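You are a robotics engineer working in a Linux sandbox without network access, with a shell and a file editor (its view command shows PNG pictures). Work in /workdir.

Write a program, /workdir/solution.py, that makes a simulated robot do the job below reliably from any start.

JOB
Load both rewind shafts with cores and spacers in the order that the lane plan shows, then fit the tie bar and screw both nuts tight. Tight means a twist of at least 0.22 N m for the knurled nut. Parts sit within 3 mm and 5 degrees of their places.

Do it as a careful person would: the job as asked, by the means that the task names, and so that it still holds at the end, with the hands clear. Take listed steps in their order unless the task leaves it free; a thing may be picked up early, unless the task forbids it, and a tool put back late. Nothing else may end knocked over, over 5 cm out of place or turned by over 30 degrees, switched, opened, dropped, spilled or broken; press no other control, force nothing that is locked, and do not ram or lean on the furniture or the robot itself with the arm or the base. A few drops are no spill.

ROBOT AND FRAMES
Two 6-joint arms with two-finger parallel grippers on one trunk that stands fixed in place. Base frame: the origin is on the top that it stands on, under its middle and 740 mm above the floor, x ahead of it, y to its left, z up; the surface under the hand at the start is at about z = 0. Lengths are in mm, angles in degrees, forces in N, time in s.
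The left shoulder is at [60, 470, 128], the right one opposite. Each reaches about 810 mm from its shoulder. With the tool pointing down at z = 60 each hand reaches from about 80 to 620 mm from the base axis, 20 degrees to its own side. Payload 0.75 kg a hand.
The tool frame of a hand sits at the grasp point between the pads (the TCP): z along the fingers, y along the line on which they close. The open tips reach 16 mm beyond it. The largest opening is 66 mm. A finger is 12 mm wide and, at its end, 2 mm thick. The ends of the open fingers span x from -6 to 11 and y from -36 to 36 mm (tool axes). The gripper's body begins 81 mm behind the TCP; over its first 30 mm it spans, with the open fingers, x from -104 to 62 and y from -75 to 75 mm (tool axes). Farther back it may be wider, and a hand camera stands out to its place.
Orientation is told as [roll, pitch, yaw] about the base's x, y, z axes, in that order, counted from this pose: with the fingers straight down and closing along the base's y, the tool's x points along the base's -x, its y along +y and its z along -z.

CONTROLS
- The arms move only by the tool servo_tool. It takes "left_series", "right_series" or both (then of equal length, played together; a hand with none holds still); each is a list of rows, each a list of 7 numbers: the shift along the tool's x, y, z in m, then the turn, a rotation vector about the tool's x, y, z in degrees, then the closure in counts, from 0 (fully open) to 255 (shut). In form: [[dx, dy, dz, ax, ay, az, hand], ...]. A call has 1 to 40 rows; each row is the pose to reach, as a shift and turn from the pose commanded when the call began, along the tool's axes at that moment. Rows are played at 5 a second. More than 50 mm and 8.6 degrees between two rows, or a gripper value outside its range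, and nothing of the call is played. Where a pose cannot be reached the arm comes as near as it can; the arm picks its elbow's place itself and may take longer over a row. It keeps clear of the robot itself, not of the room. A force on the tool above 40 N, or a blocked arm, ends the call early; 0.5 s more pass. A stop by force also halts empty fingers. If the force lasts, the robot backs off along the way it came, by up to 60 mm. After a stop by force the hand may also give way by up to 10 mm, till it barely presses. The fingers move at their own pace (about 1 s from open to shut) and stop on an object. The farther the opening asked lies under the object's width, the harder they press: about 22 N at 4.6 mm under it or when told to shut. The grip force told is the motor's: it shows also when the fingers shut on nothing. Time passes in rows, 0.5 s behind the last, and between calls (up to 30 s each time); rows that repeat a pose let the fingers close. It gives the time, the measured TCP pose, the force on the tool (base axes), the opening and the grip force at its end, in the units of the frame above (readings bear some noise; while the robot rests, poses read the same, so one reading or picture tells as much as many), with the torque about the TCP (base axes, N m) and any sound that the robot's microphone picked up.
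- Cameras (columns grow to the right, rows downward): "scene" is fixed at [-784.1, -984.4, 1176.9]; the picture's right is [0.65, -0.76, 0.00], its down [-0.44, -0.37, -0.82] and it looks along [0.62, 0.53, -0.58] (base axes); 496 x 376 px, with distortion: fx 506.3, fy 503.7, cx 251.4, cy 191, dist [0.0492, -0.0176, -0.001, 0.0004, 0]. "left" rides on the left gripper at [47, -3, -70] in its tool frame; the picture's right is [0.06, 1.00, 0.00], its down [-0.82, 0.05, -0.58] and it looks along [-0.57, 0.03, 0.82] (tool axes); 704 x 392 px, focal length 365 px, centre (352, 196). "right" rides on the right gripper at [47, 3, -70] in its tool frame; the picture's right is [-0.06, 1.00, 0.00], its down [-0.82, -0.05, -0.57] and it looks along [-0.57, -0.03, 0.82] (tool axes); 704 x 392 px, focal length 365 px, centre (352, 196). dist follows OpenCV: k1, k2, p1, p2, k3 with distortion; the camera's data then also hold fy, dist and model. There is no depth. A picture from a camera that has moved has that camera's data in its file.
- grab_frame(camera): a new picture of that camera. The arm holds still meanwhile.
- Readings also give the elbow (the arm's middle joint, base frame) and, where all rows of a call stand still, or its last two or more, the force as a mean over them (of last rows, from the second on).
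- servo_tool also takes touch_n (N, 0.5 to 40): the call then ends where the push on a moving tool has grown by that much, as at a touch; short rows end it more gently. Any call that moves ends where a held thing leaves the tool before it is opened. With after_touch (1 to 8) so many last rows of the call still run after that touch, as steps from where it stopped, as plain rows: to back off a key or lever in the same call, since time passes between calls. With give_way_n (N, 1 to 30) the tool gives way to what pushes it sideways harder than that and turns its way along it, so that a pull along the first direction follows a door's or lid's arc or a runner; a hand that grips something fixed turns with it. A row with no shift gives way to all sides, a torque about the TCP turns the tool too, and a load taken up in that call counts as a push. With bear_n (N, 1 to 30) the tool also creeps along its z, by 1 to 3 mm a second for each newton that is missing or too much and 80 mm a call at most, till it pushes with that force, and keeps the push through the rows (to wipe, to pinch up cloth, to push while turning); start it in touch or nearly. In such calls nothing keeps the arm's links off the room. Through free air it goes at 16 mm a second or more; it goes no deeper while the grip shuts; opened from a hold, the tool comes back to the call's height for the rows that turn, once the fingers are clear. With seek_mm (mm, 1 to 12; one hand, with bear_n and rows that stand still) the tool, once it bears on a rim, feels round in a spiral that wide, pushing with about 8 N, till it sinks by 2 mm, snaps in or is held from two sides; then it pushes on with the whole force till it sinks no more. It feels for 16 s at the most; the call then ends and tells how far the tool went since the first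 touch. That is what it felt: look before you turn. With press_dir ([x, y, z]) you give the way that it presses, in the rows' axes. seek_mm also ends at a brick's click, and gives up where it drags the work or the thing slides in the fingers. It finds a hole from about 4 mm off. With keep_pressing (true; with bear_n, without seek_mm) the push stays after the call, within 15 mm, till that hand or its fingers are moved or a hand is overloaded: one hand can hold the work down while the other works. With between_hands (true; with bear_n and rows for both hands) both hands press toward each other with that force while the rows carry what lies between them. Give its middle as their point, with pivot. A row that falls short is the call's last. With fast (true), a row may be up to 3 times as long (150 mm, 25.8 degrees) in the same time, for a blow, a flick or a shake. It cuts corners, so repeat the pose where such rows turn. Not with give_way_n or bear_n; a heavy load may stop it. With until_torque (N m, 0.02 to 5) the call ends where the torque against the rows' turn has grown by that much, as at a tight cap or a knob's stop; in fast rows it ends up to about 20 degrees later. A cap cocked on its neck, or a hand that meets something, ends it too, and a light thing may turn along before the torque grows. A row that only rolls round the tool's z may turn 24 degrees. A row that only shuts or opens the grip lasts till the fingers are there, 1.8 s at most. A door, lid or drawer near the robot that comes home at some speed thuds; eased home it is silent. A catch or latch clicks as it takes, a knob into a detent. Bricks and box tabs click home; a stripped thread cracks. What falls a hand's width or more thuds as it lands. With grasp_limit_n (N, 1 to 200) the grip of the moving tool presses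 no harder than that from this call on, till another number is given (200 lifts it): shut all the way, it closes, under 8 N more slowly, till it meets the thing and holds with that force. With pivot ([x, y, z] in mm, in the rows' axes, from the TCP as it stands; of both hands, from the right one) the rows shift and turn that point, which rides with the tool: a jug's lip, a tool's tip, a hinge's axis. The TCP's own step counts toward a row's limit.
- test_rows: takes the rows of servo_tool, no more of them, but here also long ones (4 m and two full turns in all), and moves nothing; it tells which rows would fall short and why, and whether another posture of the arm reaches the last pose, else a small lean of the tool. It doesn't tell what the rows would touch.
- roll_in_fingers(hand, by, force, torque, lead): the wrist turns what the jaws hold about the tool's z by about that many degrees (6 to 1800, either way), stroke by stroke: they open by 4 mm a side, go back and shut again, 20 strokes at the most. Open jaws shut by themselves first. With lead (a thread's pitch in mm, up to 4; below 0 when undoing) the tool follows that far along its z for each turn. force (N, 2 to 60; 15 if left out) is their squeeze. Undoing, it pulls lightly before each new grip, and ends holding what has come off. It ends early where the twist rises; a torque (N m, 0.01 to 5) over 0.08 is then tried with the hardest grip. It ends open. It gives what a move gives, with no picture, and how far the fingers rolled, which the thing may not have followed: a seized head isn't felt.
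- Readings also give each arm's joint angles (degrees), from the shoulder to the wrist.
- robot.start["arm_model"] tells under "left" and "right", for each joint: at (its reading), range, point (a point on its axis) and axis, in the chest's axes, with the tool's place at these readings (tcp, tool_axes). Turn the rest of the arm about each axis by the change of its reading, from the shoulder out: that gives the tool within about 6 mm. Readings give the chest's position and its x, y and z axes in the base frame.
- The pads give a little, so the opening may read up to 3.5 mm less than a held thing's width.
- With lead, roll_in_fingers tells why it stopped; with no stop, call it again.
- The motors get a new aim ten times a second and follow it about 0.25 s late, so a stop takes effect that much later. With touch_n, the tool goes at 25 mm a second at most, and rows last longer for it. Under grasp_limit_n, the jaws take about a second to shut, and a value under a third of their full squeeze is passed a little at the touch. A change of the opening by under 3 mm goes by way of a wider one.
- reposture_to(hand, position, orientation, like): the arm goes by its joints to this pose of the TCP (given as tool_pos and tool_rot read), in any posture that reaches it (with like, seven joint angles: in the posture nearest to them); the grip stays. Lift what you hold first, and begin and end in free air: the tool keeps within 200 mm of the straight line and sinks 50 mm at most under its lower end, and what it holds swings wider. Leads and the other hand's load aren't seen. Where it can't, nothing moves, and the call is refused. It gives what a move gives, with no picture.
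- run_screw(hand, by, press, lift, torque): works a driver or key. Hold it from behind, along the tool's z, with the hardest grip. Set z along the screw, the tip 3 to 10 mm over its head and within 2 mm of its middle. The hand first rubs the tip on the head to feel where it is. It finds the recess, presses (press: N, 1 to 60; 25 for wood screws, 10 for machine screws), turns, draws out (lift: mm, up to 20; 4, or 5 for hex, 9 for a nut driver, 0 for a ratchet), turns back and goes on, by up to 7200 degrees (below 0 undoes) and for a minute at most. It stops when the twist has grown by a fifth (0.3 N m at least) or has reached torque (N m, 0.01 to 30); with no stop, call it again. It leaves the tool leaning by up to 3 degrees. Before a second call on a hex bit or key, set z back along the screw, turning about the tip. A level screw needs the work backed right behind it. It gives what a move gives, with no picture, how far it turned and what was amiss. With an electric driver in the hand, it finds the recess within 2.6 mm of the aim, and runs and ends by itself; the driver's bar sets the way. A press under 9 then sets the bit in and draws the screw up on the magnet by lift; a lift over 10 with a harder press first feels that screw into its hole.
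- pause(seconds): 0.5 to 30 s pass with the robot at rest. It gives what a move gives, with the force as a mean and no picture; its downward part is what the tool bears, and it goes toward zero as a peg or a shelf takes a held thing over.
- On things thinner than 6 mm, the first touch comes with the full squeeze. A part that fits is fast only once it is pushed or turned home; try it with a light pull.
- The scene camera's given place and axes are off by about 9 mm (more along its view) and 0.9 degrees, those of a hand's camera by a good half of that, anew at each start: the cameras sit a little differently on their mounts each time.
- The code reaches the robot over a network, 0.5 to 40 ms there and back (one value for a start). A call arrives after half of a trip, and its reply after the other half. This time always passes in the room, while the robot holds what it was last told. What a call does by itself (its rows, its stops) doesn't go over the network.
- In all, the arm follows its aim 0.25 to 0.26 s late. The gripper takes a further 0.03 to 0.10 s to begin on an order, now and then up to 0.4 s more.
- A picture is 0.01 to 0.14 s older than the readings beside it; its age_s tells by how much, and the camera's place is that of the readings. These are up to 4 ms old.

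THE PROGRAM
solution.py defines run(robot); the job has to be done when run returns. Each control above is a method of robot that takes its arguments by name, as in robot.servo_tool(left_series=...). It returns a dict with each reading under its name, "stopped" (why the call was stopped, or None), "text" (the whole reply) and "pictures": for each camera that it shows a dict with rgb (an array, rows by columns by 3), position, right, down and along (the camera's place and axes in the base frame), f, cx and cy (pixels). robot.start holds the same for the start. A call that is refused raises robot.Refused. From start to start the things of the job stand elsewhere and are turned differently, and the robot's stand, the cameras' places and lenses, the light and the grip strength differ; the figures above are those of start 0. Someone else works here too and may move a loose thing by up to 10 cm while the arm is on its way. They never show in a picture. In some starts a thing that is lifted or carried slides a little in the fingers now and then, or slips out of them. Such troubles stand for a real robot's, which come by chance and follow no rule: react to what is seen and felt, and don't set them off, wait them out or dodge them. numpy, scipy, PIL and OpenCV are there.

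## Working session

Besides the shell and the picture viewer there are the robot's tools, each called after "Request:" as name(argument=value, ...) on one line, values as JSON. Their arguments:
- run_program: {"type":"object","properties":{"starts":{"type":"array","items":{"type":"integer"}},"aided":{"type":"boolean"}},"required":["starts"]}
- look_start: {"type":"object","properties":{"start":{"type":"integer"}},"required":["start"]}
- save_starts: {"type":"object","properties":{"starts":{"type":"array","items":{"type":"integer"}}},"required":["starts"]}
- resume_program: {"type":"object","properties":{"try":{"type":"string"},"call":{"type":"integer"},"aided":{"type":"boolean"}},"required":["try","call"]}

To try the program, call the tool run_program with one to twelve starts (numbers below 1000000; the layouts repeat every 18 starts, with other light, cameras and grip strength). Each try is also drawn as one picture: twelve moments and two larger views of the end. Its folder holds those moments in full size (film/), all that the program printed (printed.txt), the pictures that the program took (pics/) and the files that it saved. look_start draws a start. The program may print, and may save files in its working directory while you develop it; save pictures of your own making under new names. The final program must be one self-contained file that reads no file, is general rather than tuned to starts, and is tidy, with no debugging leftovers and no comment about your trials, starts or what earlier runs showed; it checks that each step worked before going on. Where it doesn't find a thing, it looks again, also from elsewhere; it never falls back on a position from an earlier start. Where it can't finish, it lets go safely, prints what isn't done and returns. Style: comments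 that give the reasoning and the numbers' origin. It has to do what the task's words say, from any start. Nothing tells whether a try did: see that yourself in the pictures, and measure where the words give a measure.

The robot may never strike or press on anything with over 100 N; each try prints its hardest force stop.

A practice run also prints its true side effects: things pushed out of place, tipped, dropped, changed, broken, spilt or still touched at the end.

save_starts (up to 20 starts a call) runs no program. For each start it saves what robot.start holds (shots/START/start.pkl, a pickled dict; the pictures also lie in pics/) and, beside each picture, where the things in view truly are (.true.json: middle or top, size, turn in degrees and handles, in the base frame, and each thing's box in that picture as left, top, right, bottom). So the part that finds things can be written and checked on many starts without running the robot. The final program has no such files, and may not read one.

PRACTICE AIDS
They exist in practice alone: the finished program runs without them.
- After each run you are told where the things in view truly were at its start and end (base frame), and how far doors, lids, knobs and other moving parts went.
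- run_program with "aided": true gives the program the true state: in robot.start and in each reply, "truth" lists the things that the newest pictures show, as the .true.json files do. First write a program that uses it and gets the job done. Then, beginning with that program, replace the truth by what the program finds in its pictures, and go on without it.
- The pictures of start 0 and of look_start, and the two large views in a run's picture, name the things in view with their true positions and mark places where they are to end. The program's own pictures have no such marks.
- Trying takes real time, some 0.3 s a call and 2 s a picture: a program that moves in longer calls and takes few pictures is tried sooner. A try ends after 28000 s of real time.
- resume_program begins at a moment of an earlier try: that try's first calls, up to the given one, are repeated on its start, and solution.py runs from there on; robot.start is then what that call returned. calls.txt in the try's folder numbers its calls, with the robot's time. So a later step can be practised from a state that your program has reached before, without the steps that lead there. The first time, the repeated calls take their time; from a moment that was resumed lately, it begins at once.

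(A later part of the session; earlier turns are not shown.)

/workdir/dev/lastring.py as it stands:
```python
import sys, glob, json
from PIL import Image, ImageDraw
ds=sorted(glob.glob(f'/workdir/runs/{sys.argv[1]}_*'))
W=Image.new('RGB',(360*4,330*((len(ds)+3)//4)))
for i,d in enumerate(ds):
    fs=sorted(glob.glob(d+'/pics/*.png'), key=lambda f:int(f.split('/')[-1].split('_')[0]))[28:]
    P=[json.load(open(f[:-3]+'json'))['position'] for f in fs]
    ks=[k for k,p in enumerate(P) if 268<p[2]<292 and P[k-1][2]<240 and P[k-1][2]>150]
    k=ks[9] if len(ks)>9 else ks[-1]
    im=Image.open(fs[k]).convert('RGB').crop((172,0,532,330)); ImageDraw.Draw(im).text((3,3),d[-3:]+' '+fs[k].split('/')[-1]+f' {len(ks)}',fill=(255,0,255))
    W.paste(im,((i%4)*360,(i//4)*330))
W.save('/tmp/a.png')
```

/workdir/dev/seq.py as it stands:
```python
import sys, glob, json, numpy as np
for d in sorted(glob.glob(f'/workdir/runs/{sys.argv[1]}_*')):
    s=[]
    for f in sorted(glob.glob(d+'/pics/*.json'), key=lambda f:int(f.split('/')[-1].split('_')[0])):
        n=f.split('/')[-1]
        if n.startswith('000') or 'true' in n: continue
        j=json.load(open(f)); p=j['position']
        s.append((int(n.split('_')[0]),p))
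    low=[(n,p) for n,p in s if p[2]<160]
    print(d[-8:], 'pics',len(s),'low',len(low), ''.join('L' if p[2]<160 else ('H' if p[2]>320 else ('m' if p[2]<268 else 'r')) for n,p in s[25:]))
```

Request:
run_program(starts=[412,413,414,415,416,417,418,419,420,421,422,423])

```text
start 412: the program ran to its end; ended at 1153 s after 656 calls; force stops 0; side effects: none; picture: runs/056_start412/film.png
truly, at the start (base frame, mm): narrow core middle [343.0, 239.0, 8.0], turned -55.0 degrees; narrow spacer middle [321.0, -242.0, 8.0], turned -87.0 degrees; medium spacer middle [387.0, -333.0, 11.0], turned 174.0 degrees; medium core middle [261.0, 153.0, 11.0], turned 2.0 degrees; narrow core middle [513.0, 147.0, 8.0], turned 30.0 degrees; narrow spacer middle [380.0, -414.0, 8.0], turned 41.0 degrees; wide spacer middle [155.0, -343.0, 15.0], turned 69.0 degrees; wide core middle [208.0, 14.0, 15.0], turned 126.0 degrees; medium core middle [488.0, -80.0, 11.0], turned 86.0 degrees; medium spacer middle [418.0, 105.0, 11.0], turned 75.0 degrees; tie bar middle [160.0, -128.0, 6.0], turned -103.0 degrees; knurled nut middle [522.0, 48.0, 9.0], turned -95.0 degrees; knurled nut middle [303.0, -387.0, 9.0], turned 167.0 degrees; lane plan middle [618.0, -347.0, 133.0], turned -91.0 degrees; leaflet middle [669.0, 187.0, 133.0], turned -91.0 degrees
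truly, at the end (base frame, mm): narrow core middle [364.0, -12.0, 64.0], turned -75.0 degrees; narrow spacer middle [364.0, -128.0, 64.0], turned -100.0 degrees; medium spacer middle [364.0, -12.0, 46.0], turned -154.0 degrees; medium core middle [364.0, -12.0, 112.0], turned 7.0 degrees; narrow core middle [364.0, -12.0, 27.0], turned 7.0 degrees; narrow spacer middle [364.0, -128.0, 27.0], turned 44.0 degrees; wide spacer middle [364.0, -12.0, 86.0], turned -49.0 degrees; wide core middle [364.0, -128.0, 86.0], turned 95.0 degrees; medium core middle [364.0, -128.0, 46.0], turned 102.0 degrees; medium spacer middle [364.0, -128.0, 112.0], turned 55.0 degrees; tie bar middle [363.0, -71.0, 129.0], turned -90.0 degrees; knurled nut middle [364.0, -128.0, 143.0], turned 109.0 degrees; knurled nut middle [364.0, -12.0, 143.0], turned 114.0 degrees; lane plan middle [618.0, -347.0, 133.0], turned -91.0 degrees

start 413: the program ran to its end; ended at 1032 s after 584 calls; force stops 0; side effects: none; picture: runs/056_start413/film.png
truly, at the start (base frame, mm): narrow core middle [122.0, 119.0, 8.0], turned 107.0 degrees; narrow spacer middle [359.0, -330.0, 8.0], turned -55.0 degrees; medium spacer middle [94.0, -76.0, 11.0], turned -57.0 degrees; medium core middle [291.0, 372.0, 11.0], turned 74.0 degrees; narrow core middle [424.0, -11.0, 8.0], turned 62.0 degrees; narrow spacer middle [190.0, -182.0, 8.0], turned 167.0 degrees; wide spacer middle [328.0, -150.0, 15.0], turned -156.0 degrees; wide core middle [218.0, 254.0, 15.0], turned -5.0 degrees; medium core middle [436.0, -114.0, 11.0], turned -78.0 degrees; medium spacer middle [344.0, 201.0, 11.0], turned -146.0 degrees; tie bar middle [204.0, 81.0, 6.0], turned 86.0 degrees; knurled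 nut middle [144.0, 229.0, 9.0], turned -27.0 degrees; knurled nut middle [406.0, -234.0, 9.0], turned 50.0 degrees; leaflet middle [578.0, 280.0, 133.0], turned -82.0 degrees; lane plan middle [611.0, -214.0, 133.0], turned -91.0 degrees
truly, at the end (base frame, mm): medium spacer middle [314.0, -28.0, 112.0], turned 0.0 degrees; medium core middle [314.0, 88.0, 112.0], turned 41.0 degrees; narrow spacer middle [314.0, -28.0, 27.0], turned 161.0 degrees; wide spacer middle [314.0, 88.0, 86.0], turned -144.0 degrees; medium core middle [314.0, -28.0, 46.0], turned -71.0 degrees; medium spacer middle [314.0, 88.0, 46.0], turned -134.0 degrees; tie bar middle [313.0, 30.0, 129.0], turned 90.0 degrees; knurled nut middle [314.0, 88.0, 143.0], turned -100.0 degrees; knurled nut middle [314.0, -28.0, 143.0], turned -38.0 degrees; leaflet middle [578.0, 280.0, 133.0], turned -82.0 degrees

start 414: the program ran to its end; ended at 1160 s after 673 calls; force stops 0; side effects: none; picture: runs/056_start414/film.png
truly, at the start (base frame, mm): narrow core middle [250.0, 264.0, 8.0], turned -79.0 degrees; narrow spacer middle [281.0, -30.0, 8.0], turned 132.0 degrees; medium spacer middle [279.0, -164.0, 11.0], turned -82.0 degrees; medium core middle [407.0, 259.0, 11.0], turned 80.0 degrees; narrow core middle [125.0, 123.0, 8.0], turned 129.0 degrees; narrow spacer middle [503.0, -9.0, 8.0], turned 95.0 degrees; wide spacer middle [315.0, -354.0, 15.0], turned 66.0 degrees; wide core middle [383.0, 159.0, 15.0], turned 114.0 degrees; medium core middle [235.0, -266.0, 11.0], turned 131.0 degrees; medium spacer middle [494.0, 123.0, 11.0], turned -104.0 degrees; tie bar middle [162.0, -95.0, 6.0], turned -126.0 degrees; knurled nut middle [276.0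, 102.0, 9.0], turned 149.0 degrees; knurled nut middle [415.0, -228.0, 9.0], turned -171.0 degrees; lane plan middle [646.0, -340.0, 133.0], turned -96.0 degrees
truly, at the end (base frame, mm): narrow spacer middle [364.0, -78.0, 27.0], turned 8.0 degrees; medium spacer middle [364.0, -78.0, 112.0], turned -43.0 degrees; medium core middle [364.0, 38.0, 112.0], turned 52.0 degrees; narrow spacer middle [364.0, -78.0, 64.0], turned 98.0 degrees; wide spacer middle [364.0, 38.0, 86.0], turned 102.0 degrees; wide core middle [364.0, -78.0, 86.0], turned 65.0 degrees; medium core middle [364.0, -78.0, 46.0], turned 130.0 degrees; medium spacer middle [364.0, 38.0, 46.0], turned -120.0 degrees; tie bar middle [363.0, -21.0, 129.0], turned -90.0 degrees; knurled nut middle [364.0, 38.0, 143.0], turned 5.0 degrees; knurled nut middle [364.0, -78.0, 143.0], turned 87.0 degrees

start 415: the program ran to its end; ended at 1231 s after 726 calls; force stops 0; side effects: none; picture: runs/056_start415/film.png
truly, at the start (base frame, mm): narrow core middle [114.0, 124.0, 8.0], turned 27.0 degrees; narrow spacer middle [193.0, -184.0, 8.0], turned -154.0 degrees; medium spacer middle [403.0, -211.0, 11.0], turned -114.0 degrees; medium core middle [426.0, 314.0, 11.0], turned -30.0 degrees; narrow core middle [512.0, -85.0, 8.0], turned -84.0 degrees; narrow spacer middle [169.0, -289.0, 8.0], turned 157.0 degrees; wide spacer middle [534.0, 50.0, 15.0], turned -144.0 degrees; wide core middle [111.0, -48.0, 15.0], turned 80.0 degrees; medium core middle [482.0, -368.0, 11.0], turned 89.0 degrees; medium spacer middle [475.0, 159.0, 11.0], turned -35.0 degrees; tie bar middle [245.0, 23.0, 6.0], turned 94.0 degrees; knurled nut middle [267.0, 282.0, 9.0], turned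 -42.0 degrees; knurled nut middle [251.0, -304.0, 9.0], turned 80.0 degrees; leaflet middle [643.0, 317.0, 133.0], turned -93.0 degrees
truly, at the end (base frame, mm): narrow core middle [364.0, 38.0, 27.0], turned 32.0 degrees; narrow spacer middle [364.0, -78.0, 27.0], turned -166.0 degrees; medium spacer middle [364.0, -78.0, 112.0], turned -100.0 degrees; medium core middle [364.0, 38.0, 112.0], turned -45.0 degrees; narrow core middle [364.0, 38.0, 64.0], turned -71.0 degrees; narrow spacer middle [364.0, -78.0, 64.0], turned 136.0 degrees; wide spacer middle [364.0, 38.0, 86.0], turned -156.0 degrees; wide core middle [364.0, -78.0, 86.0], turned 101.0 degrees; medium core middle [364.0, -78.0, 46.0], turned 98.0 degrees; medium spacer middle [364.0, 38.0, 46.0], turned -37.0 degrees; tie bar middle [363.0, -20.0, 129.0], turned 90.0 degrees; knurled nut middle [364.0, 38.0, 143.0], turned -151.0 degrees; knurled nut middle [364.0, -78.0, 144.0], turned -15.0 degrees

start 416: the program ran to its end; ended at 1134 s after 645 calls; force stops 0; side effects: none; picture: runs/056_start416/film.png
truly, at the start (base frame, mm): narrow core middle [90.0, -85.0, 8.0], turned -42.0 degrees; narrow spacer middle [249.0, -170.0, 8.0], turned -165.0 degrees; medium spacer middle [285.0, -388.0, 11.0], turned 67.0 degrees; medium core middle [59.0, 139.0, 11.0], turned 17.0 degrees; narrow core middle [246.0, -33.0, 8.0], turned -164.0 degrees; narrow spacer middle [360.0, -239.0, 8.0], turned -64.0 degrees; wide spacer middle [466.0, -214.0, 15.0], turned 58.0 degrees; wide core middle [231.0, 58.0, 15.0], turned -149.0 degrees; medium core middle [420.0, -391.0, 11.0], turned -73.0 degrees; medium spacer middle [457.0, 324.0, 11.0], turned 112.0 degrees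; tie bar middle [492.0, 96.0, 6.0], turned 104.0 degrees; knurled nut middle [301.0, 191.0, 9.0], turned -117.0 degrees; knurled nut middle [531.0, -78.0, 9.0], turned 65.0 degrees; leaflet middle [663.0, 230.0, 133.0], turned -90.0 degrees
truly, at the end (base frame, mm): narrow core middle [364.0, 38.0, 64.0], turned -20.0 degrees; narrow spacer middle [364.0, -78.0, 64.0], turned -36.0 degrees; medium spacer middle [364.0, -78.0, 112.0], turned 94.0 degrees; medium core middle [364.0, 38.0, 112.0], turned 42.0 degrees; narrow core middle [364.0, 38.0, 27.0], turned -133.0 degrees; narrow spacer middle [364.0, -78.0, 27.0], turned -96.0 degrees; wide spacer middle [364.0, 38.0, 86.0], turned 83.0 degrees; wide core middle [364.0, -78.0, 86.0], turned -170.0 degrees; medium core middle [364.0, -78.0, 46.0], turned -66.0 degrees; medium spacer middle [364.0, 38.0, 46.0], turned 98.0 degrees; tie bar middle [363.0, -20.0, 129.0], turned 90.0 degrees; knurled nut middle [364.0, 38.0, 143.0], turned 145.0 degrees; knurled nut middle [364.0, -78.0, 143.0], turned -30.0 degrees

start 417: the program ran to its end; ended at 1146 s after 655 calls; force stops 0; side effects: none; picture: runs/056_start417/film.png
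truly, at the start (base frame, mm): narrow core middle [207.0, 48.0, 8.0], turned 141.0 degrees; narrow spacer middle [357.0, -357.0, 8.0], turned -98.0 degrees; medium spacer middle [156.0, -71.0, 11.0], turned 137.0 degrees; medium core middle [85.0, 324.0, 11.0], turned -151.0 degrees; narrow core middle [391.0, 160.0, 8.0], turned 30.0 degrees; narrow spacer middle [508.0, -308.0, 8.0], turned 97.0 degrees; wide spacer middle [408.0, -205.0, 15.0], turned 37.0 degrees; wide core middle [372.0, 274.0, 15.0], turned 59.0 degrees; medium core middle [450.0, -10.0, 11.0], turned -87.0 degrees; medium spacer middle [459.0, 313.0, 11.0], turned 128.0 degrees; tie bar middle [263.0, -250.0, 6.0], turned 161.0 degrees; knurled nut middle [299.0, 286.0, 9.0], turned -128.0 degrees; knurled nut middle [464.0, 58.0, 9.0], turned -105.0 degrees; leaflet middle [632.0, 210.0, 133.0], turned -90.0 degrees
truly, at the end (base frame, mm): narrow core middle [364.0, 38.0, 27.0], turned 156.0 degrees; narrow spacer middle [364.0, -78.0, 27.0], turned -67.0 degrees; medium spacer middle [364.0, -78.0, 112.0], turned 112.0 degrees; narrow core middle [364.0, 38.0, 64.0], turned 20.0 degrees; narrow spacer middle [364.0, -78.0, 64.0], turned 102.0 degrees; wide spacer middle [364.0, 38.0, 86.0], turned 58.0 degrees; wide core middle [364.0, -78.0, 86.0], turned 5.0 degrees; medium core middle [364.0, 38.0, 112.0], turned -31.0 degrees; medium spacer middle [364.0, 38.0, 46.0], turned 118.0 degrees; tie bar middle [363.0, -21.0, 129.0], turned -90.0 degrees; knurled nut middle [364.0, 38.0, 143.0], turned 126.0 degrees; knurled nut middle [364.0, -78.0, 144.0], turned 168.0 degrees

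start 418: the program ran to its end; ended at 1074 s after 606 calls; force stops 0; side effects: none; picture: runs/056_start418/film.png
truly, at the start (base frame, mm): narrow core middle [236.0, 249.0, 8.0], turned 151.0 degrees; narrow spacer middle [485.0, -108.0, 8.0], turned 130.0 degrees; medium spacer middle [188.0, -166.0, 11.0], turned 152.0 degrees; medium core middle [453.0, 308.0, 11.0], turned -9.0 degrees; narrow core middle [243.0, 63.0, 8.0], turned 59.0 degrees; narrow spacer middle [292.0, -203.0, 8.0], turned 12.0 degrees; wide spacer middle [366.0, -372.0, 15.0], turned -106.0 degrees; wide core middle [363.0, 367.0, 15.0], turned 90.0 degrees; medium core middle [249.0, -404.0, 11.0], turned 23.0 degrees; medium spacer middle [468.0, 217.0, 11.0], turned 100.0 degrees; tie bar middle [149.0, -41.0, 6.0], turned 15.0 degrees; knurled nut middle [472.0, 87.0, 9.0], turned -108.0 degrees; knurled nut middle [496.0, -286.0, 9.0], turned -96.0 degrees; leaflet middle [641.0, 217.0, 133.0], turned -95.0 degrees; lane plan middle [661.0, -224.0, 133.0], turned -89.0 degrees
truly, at the end (base frame, mm): narrow core middle [364.0, 38.0, 64.0], turned 147.0 degrees; medium spacer middle [364.0, -78.0, 112.0], turned 131.0 degrees; medium core middle [364.0, 38.0, 112.0], turned -14.0 degrees; narrow spacer middle [364.0, -78.0, 27.0], turned 29.0 degrees; wide spacer middle [364.0, 38.0, 86.0], turned -65.0 degrees; medium core middle [364.0, -78.0, 46.0], turned 54.0 degrees; medium spacer middle [364.0, 37.0, 46.0], turned 94.0 degrees; tie bar middle [363.0, -21.0, 129.0], turned 90.0 degrees; knurled nut middle [364.0, 38.0, 143.0], turned 174.0 degrees; knurled nut middle [364.0, -78.0, 144.0], turned 164.0 degrees

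start 419: the program ran to its end; ended at 1112 s after 664 calls; force stops 0; side effects: none; picture: runs/056_start419/film.png
truly, at the start (base frame, mm): narrow core middle [72.0, -106.0, 8.0], turned 11.0 degrees; narrow spacer middle [250.0, -323.0, 8.0], turned -21.0 degrees; medium spacer middle [387.0, -297.0, 11.0], turned 81.0 degrees; medium core middle [423.0, 255.0, 11.0], turned 72.0 degrees; narrow core middle [176.0, -147.0, 8.0], turned -8.0 degrees; narrow spacer middle [258.0, -237.0, 8.0], turned 22.0 degrees; wide spacer middle [447.0, -376.0, 15.0], turned 169.0 degrees; wide core middle [268.0, 145.0, 15.0], turned 2.0 degrees; medium core middle [364.0, -455.0, 11.0], turned 110.0 degrees; medium spacer middle [490.0, 120.0, 11.0], turned -48.0 degrees; tie bar middle [499.0, -97.0, 6.0], turned 96.0 degrees; knurled nut middle [364.0, 139.0, 9.0], turned -7.0 degrees; knurled nut middle [456.0, -250.0, 9.0], turned 88.0 degrees; leaflet middle [666.0, 110.0, 133.0], turned -89.0 degrees; lane plan middle [622.0, -398.0, 133.0], turned -85.0 degrees
truly, at the end (base frame, mm): narrow core middle [364.0, -62.0, 64.0], turned -14.0 degrees; narrow spacer middle [364.0, -178.0, 27.0], turned -18.0 degrees; medium spacer middle [364.0, -62.0, 46.0], turned 87.0 degrees; medium core middle [364.0, -62.0, 112.0], turned 89.0 degrees; narrow core middle [364.0, -62.0, 27.0], turned -17.0 degrees; narrow spacer middle [364.0, -178.0, 64.0], turned 72.0 degrees; wide spacer middle [364.0, -62.0, 86.0], turned 179.0 degrees; wide core middle [364.0, -178.0, 86.0], turned -29.0 degrees; medium core middle [364.0, -178.0, 46.0], turned 149.0 degrees; medium spacer middle [364.0, -178.0, 112.0], turned -108.0 degrees; tie bar middle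 [363.0, -121.0, 129.0], turned 90.0 degrees; knurled nut middle [364.0, -178.0, 143.0], turned -171.0 degrees; knurled nut middle [364.0, -62.0, 143.0], turned 106.0 degrees; lane plan middle [622.0, -398.0, 133.0], turned -85.0 degrees

start 420: the program ran to its end; ended at 1069 s after 634 calls; force stops 0; side effects: none; picture: runs/056_start420/film.png
truly, at the start (base frame, mm): narrow core middle [435.0, 193.0, 8.0], turned -4.0 degrees; narrow spacer middle [345.0, -165.0, 8.0], turned -2.0 degrees; medium spacer middle [262.0, -212.0, 11.0], turned -150.0 degrees; medium core middle [403.0, 457.0, 11.0], turned 12.0 degrees; narrow core middle [471.0, 94.0, 8.0], turned 164.0 degrees; narrow spacer middle [416.0, -327.0, 8.0], turned 51.0 degrees; wide spacer middle [495.0, 0.0, 15.0], turned 103.0 degrees; wide core middle [210.0, 103.0, 15.0], turned -82.0 degrees; medium core middle [246.0, -319.0, 11.0], turned -172.0 degrees; medium spacer middle [171.0, 187.0, 11.0], turned -136.0 degrees; tie bar middle [185.0, -42.0, 6.0], turned 70.0 degrees; knurled nut middle [373.0, 312.0, 9.0], turned -115.0 degrees; knurled nut middle [484.0, -190.0, 9.0], turned 132.0 degrees; leaflet middle [661.0, 213.0, 133.0], turned -91.0 degrees; lane plan middle [663.0, -210.0, 133.0], turned -90.0 degrees
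truly, at the end (base frame, mm): narrow core middle [364.0, 88.0, 27.0], turned 10.0 degrees; narrow spacer middle [364.0, -28.0, 27.0], turned 11.0 degrees; medium spacer middle [364.0, -28.0, 112.0], turned -136.0 degrees; medium core middle [364.0, 88.0, 112.0], turned -37.0 degrees; narrow spacer middle [364.0, -28.0, 64.0], turned 62.0 degrees; wide spacer middle [364.0, 88.0, 86.0], turned 109.0 degrees; wide core middle [364.0, -28.0, 86.0], turned -107.0 degrees; medium core middle [364.0, -28.0, 46.0], turned -157.0 degrees; medium spacer middle [364.0, 88.0, 46.0], turned -118.0 degrees; tie bar middle [363.0, 29.0, 129.0], turned 90.0 degrees; knurled nut middle [364.0, 88.0, 143.0], turned 132.0 degrees; knurled nut middle [364.0, -28.0, 143.0], turned 28.0 degrees

start 421: the program ran to its end; ended at 1116 s after 637 calls; force stops 0; side effects: none; picture: runs/056_start421/film.png
truly, at the start (base frame, mm): narrow core middle [269.0, 84.0, 8.0], turned -53.0 degrees; narrow spacer middle [401.0, -337.0, 8.0], turned 109.0 degrees; medium spacer middle [180.0, 86.0, 11.0], turned 138.0 degrees; medium core middle [493.0, 343.0, 11.0], turned -145.0 degrees; narrow core middle [310.0, 259.0, 8.0], turned -56.0 degrees; narrow spacer middle [356.0, -215.0, 8.0], turned 125.0 degrees; wide spacer middle [132.0, -296.0, 15.0], turned -59.0 degrees; wide core middle [445.0, 161.0, 15.0], turned 63.0 degrees; medium core middle [222.0, -386.0, 11.0], turned -80.0 degrees; medium spacer middle [497.0, 52.0, 11.0], turned -111.0 degrees; tie bar middle [185.0, -77.0, 6.0], turned 117.0 degrees; knurled nut middle [215.0, 257.0, 9.0], turned 79.0 degrees; knurled nut middle [456.0, -254.0, 9.0], turned 122.0 degrees; leaflet middle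 [663.0, 159.0, 133.0], turned -92.0 degrees; lane plan middle [667.0, -258.0, 133.0], turned -90.0 degrees
truly, at the end (base frame, mm): narrow core middle [364.0, 38.0, 64.0], turned 56.0 degrees; narrow spacer middle [364.0, -78.0, 64.0], turned 133.0 degrees; medium spacer middle [364.0, 38.0, 46.0], turned 164.0 degrees; medium core middle [364.0, 38.0, 112.0], turned -155.0 degrees; narrow core middle [364.0, 38.0, 27.0], turned -74.0 degrees; narrow spacer middle [364.0, -78.0, 27.0], turned 131.0 degrees; wide spacer middle [364.0, 38.0, 86.0], turned -89.0 degrees; wide core middle [364.0, -78.0, 86.0], turned 20.0 degrees; medium core middle [364.0, -78.0, 46.0], turned -51.0 degrees; medium spacer middle [364.0, -78.0, 112.0], turned -111.0 degrees; tie bar middle [363.0, -21.0, 129.0], turned 90.0 degrees; knurled nut middle [364.0, 38.0, 143.0], turned -9.0 degrees; knurled nut middle [364.0, -78.0, 144.0], turned 31.0 degrees

start 422: the program ran to its end; ended at 1123 s after 639 calls; force stops 0; side effects: none; picture: runs/056_start422/film.png
truly, at the start (base frame, mm): narrow core middle [214.0, 268.0, 8.0], turned 73.0 degrees; narrow spacer middle [371.0, -277.0, 8.0], turned -28.0 degrees; medium spacer middle [310.0, -84.0, 11.0], turned 162.0 degrees; medium core middle [84.0, 166.0, 11.0], turned -38.0 degrees; narrow core middle [469.0, 360.0, 8.0], turned 2.0 degrees; narrow spacer middle [221.0, -240.0, 8.0], turned 26.0 degrees; wide spacer middle [333.0, -172.0, 15.0], turned 27.0 degrees; wide core middle [478.0, 474.0, 15.0], turned -142.0 degrees; medium core middle [516.0, -66.0, 11.0], turned 167.0 degrees; medium spacer middle [394.0, 297.0, 11.0], turned 9.0 degrees; tie bar middle [201.0, 49.0, 6.0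], turned -72.0 degrees; knurled nut middle [476.0, 83.0, 9.0], turned 141.0 degrees; knurled nut middle [465.0, -145.0, 9.0], turned 130.0 degrees; leaflet middle [663.0, 280.0, 133.0], turned -88.0 degrees
truly, at the end (base frame, mm): narrow core middle [364.0, 138.0, 27.0], turned 79.0 degrees; narrow spacer middle [364.0, 22.0, 27.0], turned 0.0 degrees; medium spacer middle [364.0, 22.0, 112.0], turned 159.0 degrees; medium core middle [364.0, 138.0, 112.0], turned -5.0 degrees; narrow core middle [364.0, 138.0, 64.0], turned -6.0 degrees; narrow spacer middle [364.0, 22.0, 64.0], turned 30.0 degrees; wide spacer middle [364.0, 138.0, 86.0], turned 102.0 degrees; wide core middle [364.0, 22.0, 86.0], turned -171.0 degrees; medium core middle [364.0, 22.0, 46.0], turned -175.0 degrees; medium spacer middle [364.0, 138.0, 46.0], turned -10.0 degrees; tie bar middle [363.0, 81.0, 129.0], turned -90.0 degrees; knurled nut middle [364.0, 138.0, 143.0], turned 55.0 degrees; knurled nut middle [364.0, 22.0, 143.0], turned 29.0 degrees

start 423: the program ran to its end; ended at 992 s after 561 calls; force stops 0; side effects: none; picture: runs/056_start423/film.png
truly, at the start (base frame, mm): narrow core middle [512.0, 123.0, 8.0], turned -80.0 degrees; narrow spacer middle [308.0, -443.0, 8.0], turned 99.0 degrees; medium spacer middle [278.0, 187.0, 11.0], turned -137.0 degrees; medium core middle [79.0, 178.0, 11.0], turned -51.0 degrees; narrow core middle [481.0, 44.0, 8.0], turned -67.0 degrees; narrow spacer middle [313.0, -350.0, 8.0], turned 108.0 degrees; wide spacer middle [172.0, -230.0, 15.0], turned -135.0 degrees; wide core middle [312.0, 307.0, 15.0], turned -71.0 degrees; medium core middle [183.0, -147.0, 11.0], turned -175.0 degrees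; medium spacer middle [392.0, 301.0, 11.0], turned -174.0 degrees; tie bar middle [458.0, -173.0, 6.0], turned -87.0 degrees; knurled nut middle [473.0, 206.0, 9.0], turned 6.0 degrees; knurled nut middle [376.0, -205.0, 9.0], turned 97.0 degrees; leaflet middle [671.0, 231.0, 133.0], turned -90.0 degrees
truly, at the end (base frame, mm): narrow core middle [364.0, 38.0, 27.0], turned -96.0 degrees; narrow spacer middle [364.0, -78.0, 64.0], turned 144.0 degrees; medium spacer middle [364.0, 38.0, 46.0], turned -143.0 degrees; medium core middle [364.0, 38.0, 112.0], turned -7.0 degrees; narrow core middle [364.0, 38.0, 64.0], turned -106.0 degrees; narrow spacer middle [364.0, -78.0, 27.0], turned 128.0 degrees; wide spacer middle [364.0, 38.0, 86.0], turned -140.0 degrees; wide core middle [364.0, -78.0, 86.0], turned -101.0 degrees; medium core middle [364.0, -78.0, 46.0], turned 170.0 degrees; medium spacer middle [364.0, -78.0, 112.0], turned 152.0 degrees; tie bar middle [363.0, -20.0, 129.0], turned -90.0 degrees; knurled nut middle [364.0, 38.0, 143.0], turned -94.0 degrees; knurled nut middle [364.0, -78.0, 143.0], turned -4.0 degrees; lane plan middle [613.0, -331.0, 133.0], turned -85.0 degrees
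```

```bash
cd /workdir && md5sum solution.py dev/final_056.py && wc -c runs/056_*/printed.txt; python3 dev/seq.py 056; python3 dev/lastring.py 056
```

```text
62477d07a4e372deb0c6d9c46b1196aa  solution.py
62477d07a4e372deb0c6d9c46b1196aa  dev/final_056.py
0 runs/056_start412/printed.txt
0 runs/056_start413/printed.txt
0 runs/056_start414/printed.txt
0 runs/056_start415/printed.txt
0 runs/056_start416/printed.txt
0 runs/056_start417/printed.txt
0 runs/056_start418/printed.txt
0 runs/056_start419/printed.txt
0 runs/056_start420/printed.txt
0 runs/056_start421/printed.txt
0 runs/056_start422/printed.txt
0 runs/056_start423/printed.txt
0 total
start412 pics 102 low 21 LmmmrLrmmrLrmmrLrmmrLmmmmmmmrLLrmmrLrmmrLrmmrLmmmmrLLLLHLrmmmrLrmmmLrmLLLHLrm
start413 pics 93 low 13 LrmmmmmrLrmmrLrmmrLrmmrLrmmmmmrLrmmrLmmmrLrmmmrLrmmrLrmmrLrmmmLrmLrm
start414 pics 101 low 16 LrmmmrLrmmrLrmmrLrmmrLrmmmrLmmmrLmmmrLmmmmLLHLrmmrLrmmmmmmrLrmmrLrmmmmLrmLrm
start415 pics 114 low 20 LLrmmmLLHLrmmmrLrmmrLrmmmrLrmmmmmmmLLHLrmmmmmrLmmmmrLrmmrLmmmrLrmmrLrmmrLrmmrLrmmmmLrmLrm
start416 pics 97 low 17 LrmmmrLHLrmmrLrmmmrLrmmrLrmmrLrmmrLmmmrLrmmrLrmmrLrmmrLrmmmLrmmmmLLLHLrm
start417 pics 109 low 25 LrmmrLrmmrLrmmrLLLHLrmmrLrmmmrLrmmrLmmmrLmmmmmLLHLrmmrLmmmrLrmmrLrmmmLrmmLLLHLLLHLrm
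start418 pics 97 low 16 LrmmrLrmmrLrmmrLrmmrLrmmmrLrmmrLmmmrLmmmmmLLHLrmmrLrmmrLrmmrLrmmmLrmmLrm
start419 pics 100 low 20 LrmmmmmrLrmmrLrmmrLrmmrLrmmrLrmmrLrmmrLmmmrLLmmmmrLLLHLrmmrLrmmmLrmLLLHLrmm
start420 pics 89 low 13 LrmmrLrmmmrLrmmrLrmmrLrmmrLrmmmrLmmmmrLrmmrLrmmrLrmmrLrmmmLrmLrm
start421 pics 103 low 16 LrmmrLrmmrLrmmrLrmmmmmrLrmmrLrmmrLmmmmrLmmmmmLLHLrmmrLrmmmmmmrLmmmrLrmmmLrmLrm
start422 pics 107 low 19 LrmmrLmmmrLrmmrLmmmmmmrLrmmrLmmmmrLLLHLrmmrLrmmmmmrLrmmrLmmmrLrmmmLrmmLLLHLrmmmmmm
start423 pics 96 low 13 LrmmmmmrLrmmrLrmmrLrmmrLrmmmmmrLrmmrLmmmrLmmmmrLrmmrLmmmmrLrmmmLrmmLrmm
```

View /tmp/a.png

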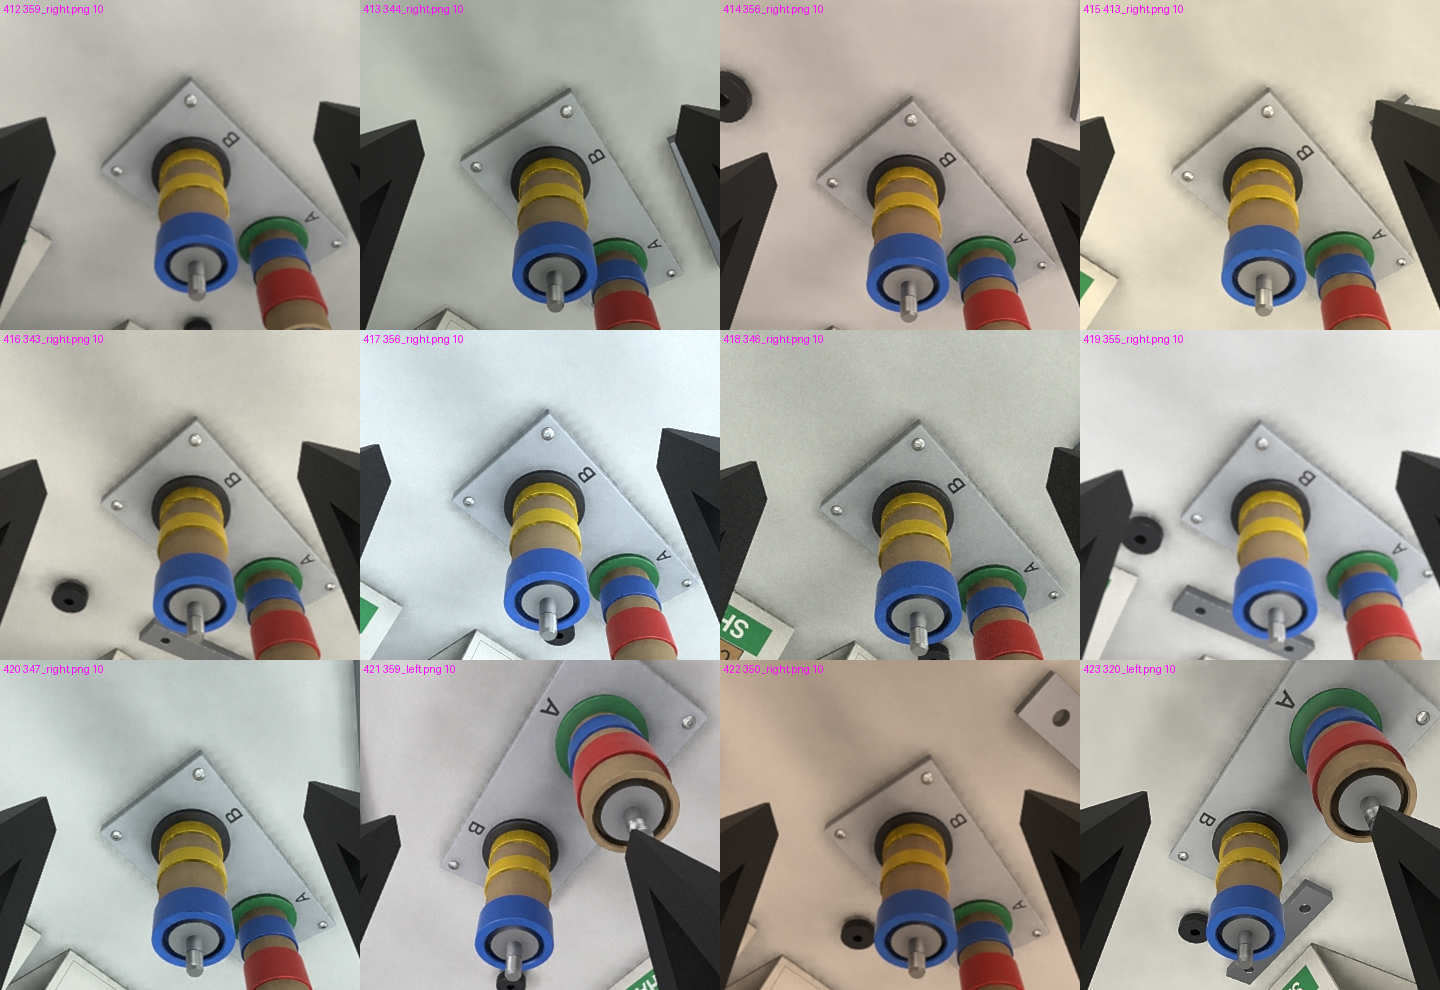

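```bash
cd /workdir && cat dev/lastring.py; ls runs/056_start413; ls runs/056_start413/film; ls runs | tail -15
```

```text
import sys, glob, json
from PIL import Image, ImageDraw
ds=sorted(glob.glob(f'/workdir/runs/{sys.argv[1]}_*'))
W=Image.new('RGB',(360*4,330*((len(ds)+3)//4)))
for i,d in enumerate(ds):
    fs=sorted(glob.glob(d+'/pics/*.png'), key=lambda f:int(f.split('/')[-1].split('_')[0]))[28:]
    P=[json.load(open(f[:-3]+'json'))['position'] for f in fs]
    ks=[k for k,p in enumerate(P) if 268<p[2]<292 and P[k-1][2]<240 and P[k-1][2]>150]
    k=ks[9] if len(ks)>9 else ks[-1]
    im=Image.open(fs[k]).convert('RGB').crop((172,0,532,330)); ImageDraw.Draw(im).text((3,3),d[-3:]+' '+fs[k].split('/')[-1]+f' {len(ks)}',fill=(255,0,255))
    W.paste(im,((i%4)*360,(i//4)*330))
W.save('/tmp/a.png')
calls.txt
film
film.png
pics
printed.txt
solution.py
00_0s.png
01_34s.png
02_71s.png
03_116s.png
04_164s.png
05_230s.png
06_365s.png
07_501s.png
08_654s.png
09_767s.png
10_899s.png
11_1032s.png
055_start409
055_start410
055_start411
056_start412
056_start413
056_start414
056_start415
056_start416
056_start417
056_start418
056_start419
056_start420
056_start421
056_start422
056_start423
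```

```bash
cd /workdir && cat dev/sheet.py; cat dev/seq.py; ls runs/056_start416/pics/*.png | sed -n 28,50p
```

```text
import sys, glob, json
from PIL import Image, ImageDraw
d, a, b = sys.argv[1], int(sys.argv[2]), int(sys.argv[3]); zmax=float(sys.argv[4]) if len(sys.argv)>4 else 1e9
fs=sorted(glob.glob(f'/workdir/runs/{d}/pics/*.png'), key=lambda f:int(f.split('/')[-1].split('_')[0]))
fs=[f for f in fs if a<=int(f.split('/')[-1].split('_')[0])<=b and json.load(open(f[:-3]+'json'))['position'][2]<zmax]
w,h,c=352,196,4
W=Image.new('RGB',(w*c,h*((len(fs)+c-1)//c)))
for i,f in enumerate(fs):
    im=Image.open(f).convert('RGB').resize((w,h)); p=json.load(open(f[:-3]+'json'))['position']
    ImageDraw.Draw(im).text((3,3),f.split('/')[-1][:-4]+' '+str([round(x) for x in p]),fill=(255,0,255))
    W.paste(im,((i%c)*w,(i//c)*h))
W.save('/tmp/sheet.png'); print(len(fs))
import sys, glob, json, numpy as np
for d in sorted(glob.glob(f'/workdir/runs/{sys.argv[1]}_*')):
    s=[]
    for f in sorted(glob.glob(d+'/pics/*.json'), key=lambda f:int(f.split('/')[-1].split('_')[0])):
        n=f.split('/')[-1]
        if n.startswith('000') or 'true' in n: continue
        j=json.load(open(f)); p=j['position']
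        s.append((int(n.split('_')[0]),p))
    low=[(n,p) for n,p in s if p[2]<160]
    print(d[-8:], 'pics',len(s),'low',len(low), ''.join('L' if p[2]<160 else ('H' if p[2]>320 else ('m' if p[2]<268 else 'r')) for n,p in s[25:]))
runs/056_start416/pics/067_right.png
runs/056_start416/pics/074_left.png
runs/056_start416/pics/088_left.png
runs/056_start416/pics/091_left.png
runs/056_start416/pics/094_left.png
runs/056_start416/pics/096_left.png
runs/056_start416/pics/102_left.png
runs/056_start416/pics/109_right.png
runs/056_start416/pics/111_right.png
runs/056_start416/pics/116_right.png
runs/056_start416/pics/123_right.png
runs/056_start416/pics/128_right.png
runs/056_start416/pics/130_right.png
runs/056_start416/pics/136_right.png
runs/056_start416/pics/142_left.png
runs/056_start416/pics/150_left.png
runs/056_start416/pics/157_left.png
runs/056_start416/pics/159_left.png
runs/056_start416/pics/161_left.png
runs/056_start416/pics/167_left.png
runs/056_start416/pics/173_right.png
runs/056_start416/pics/182_right.png
runs/056_start416/pics/185_right.png
```

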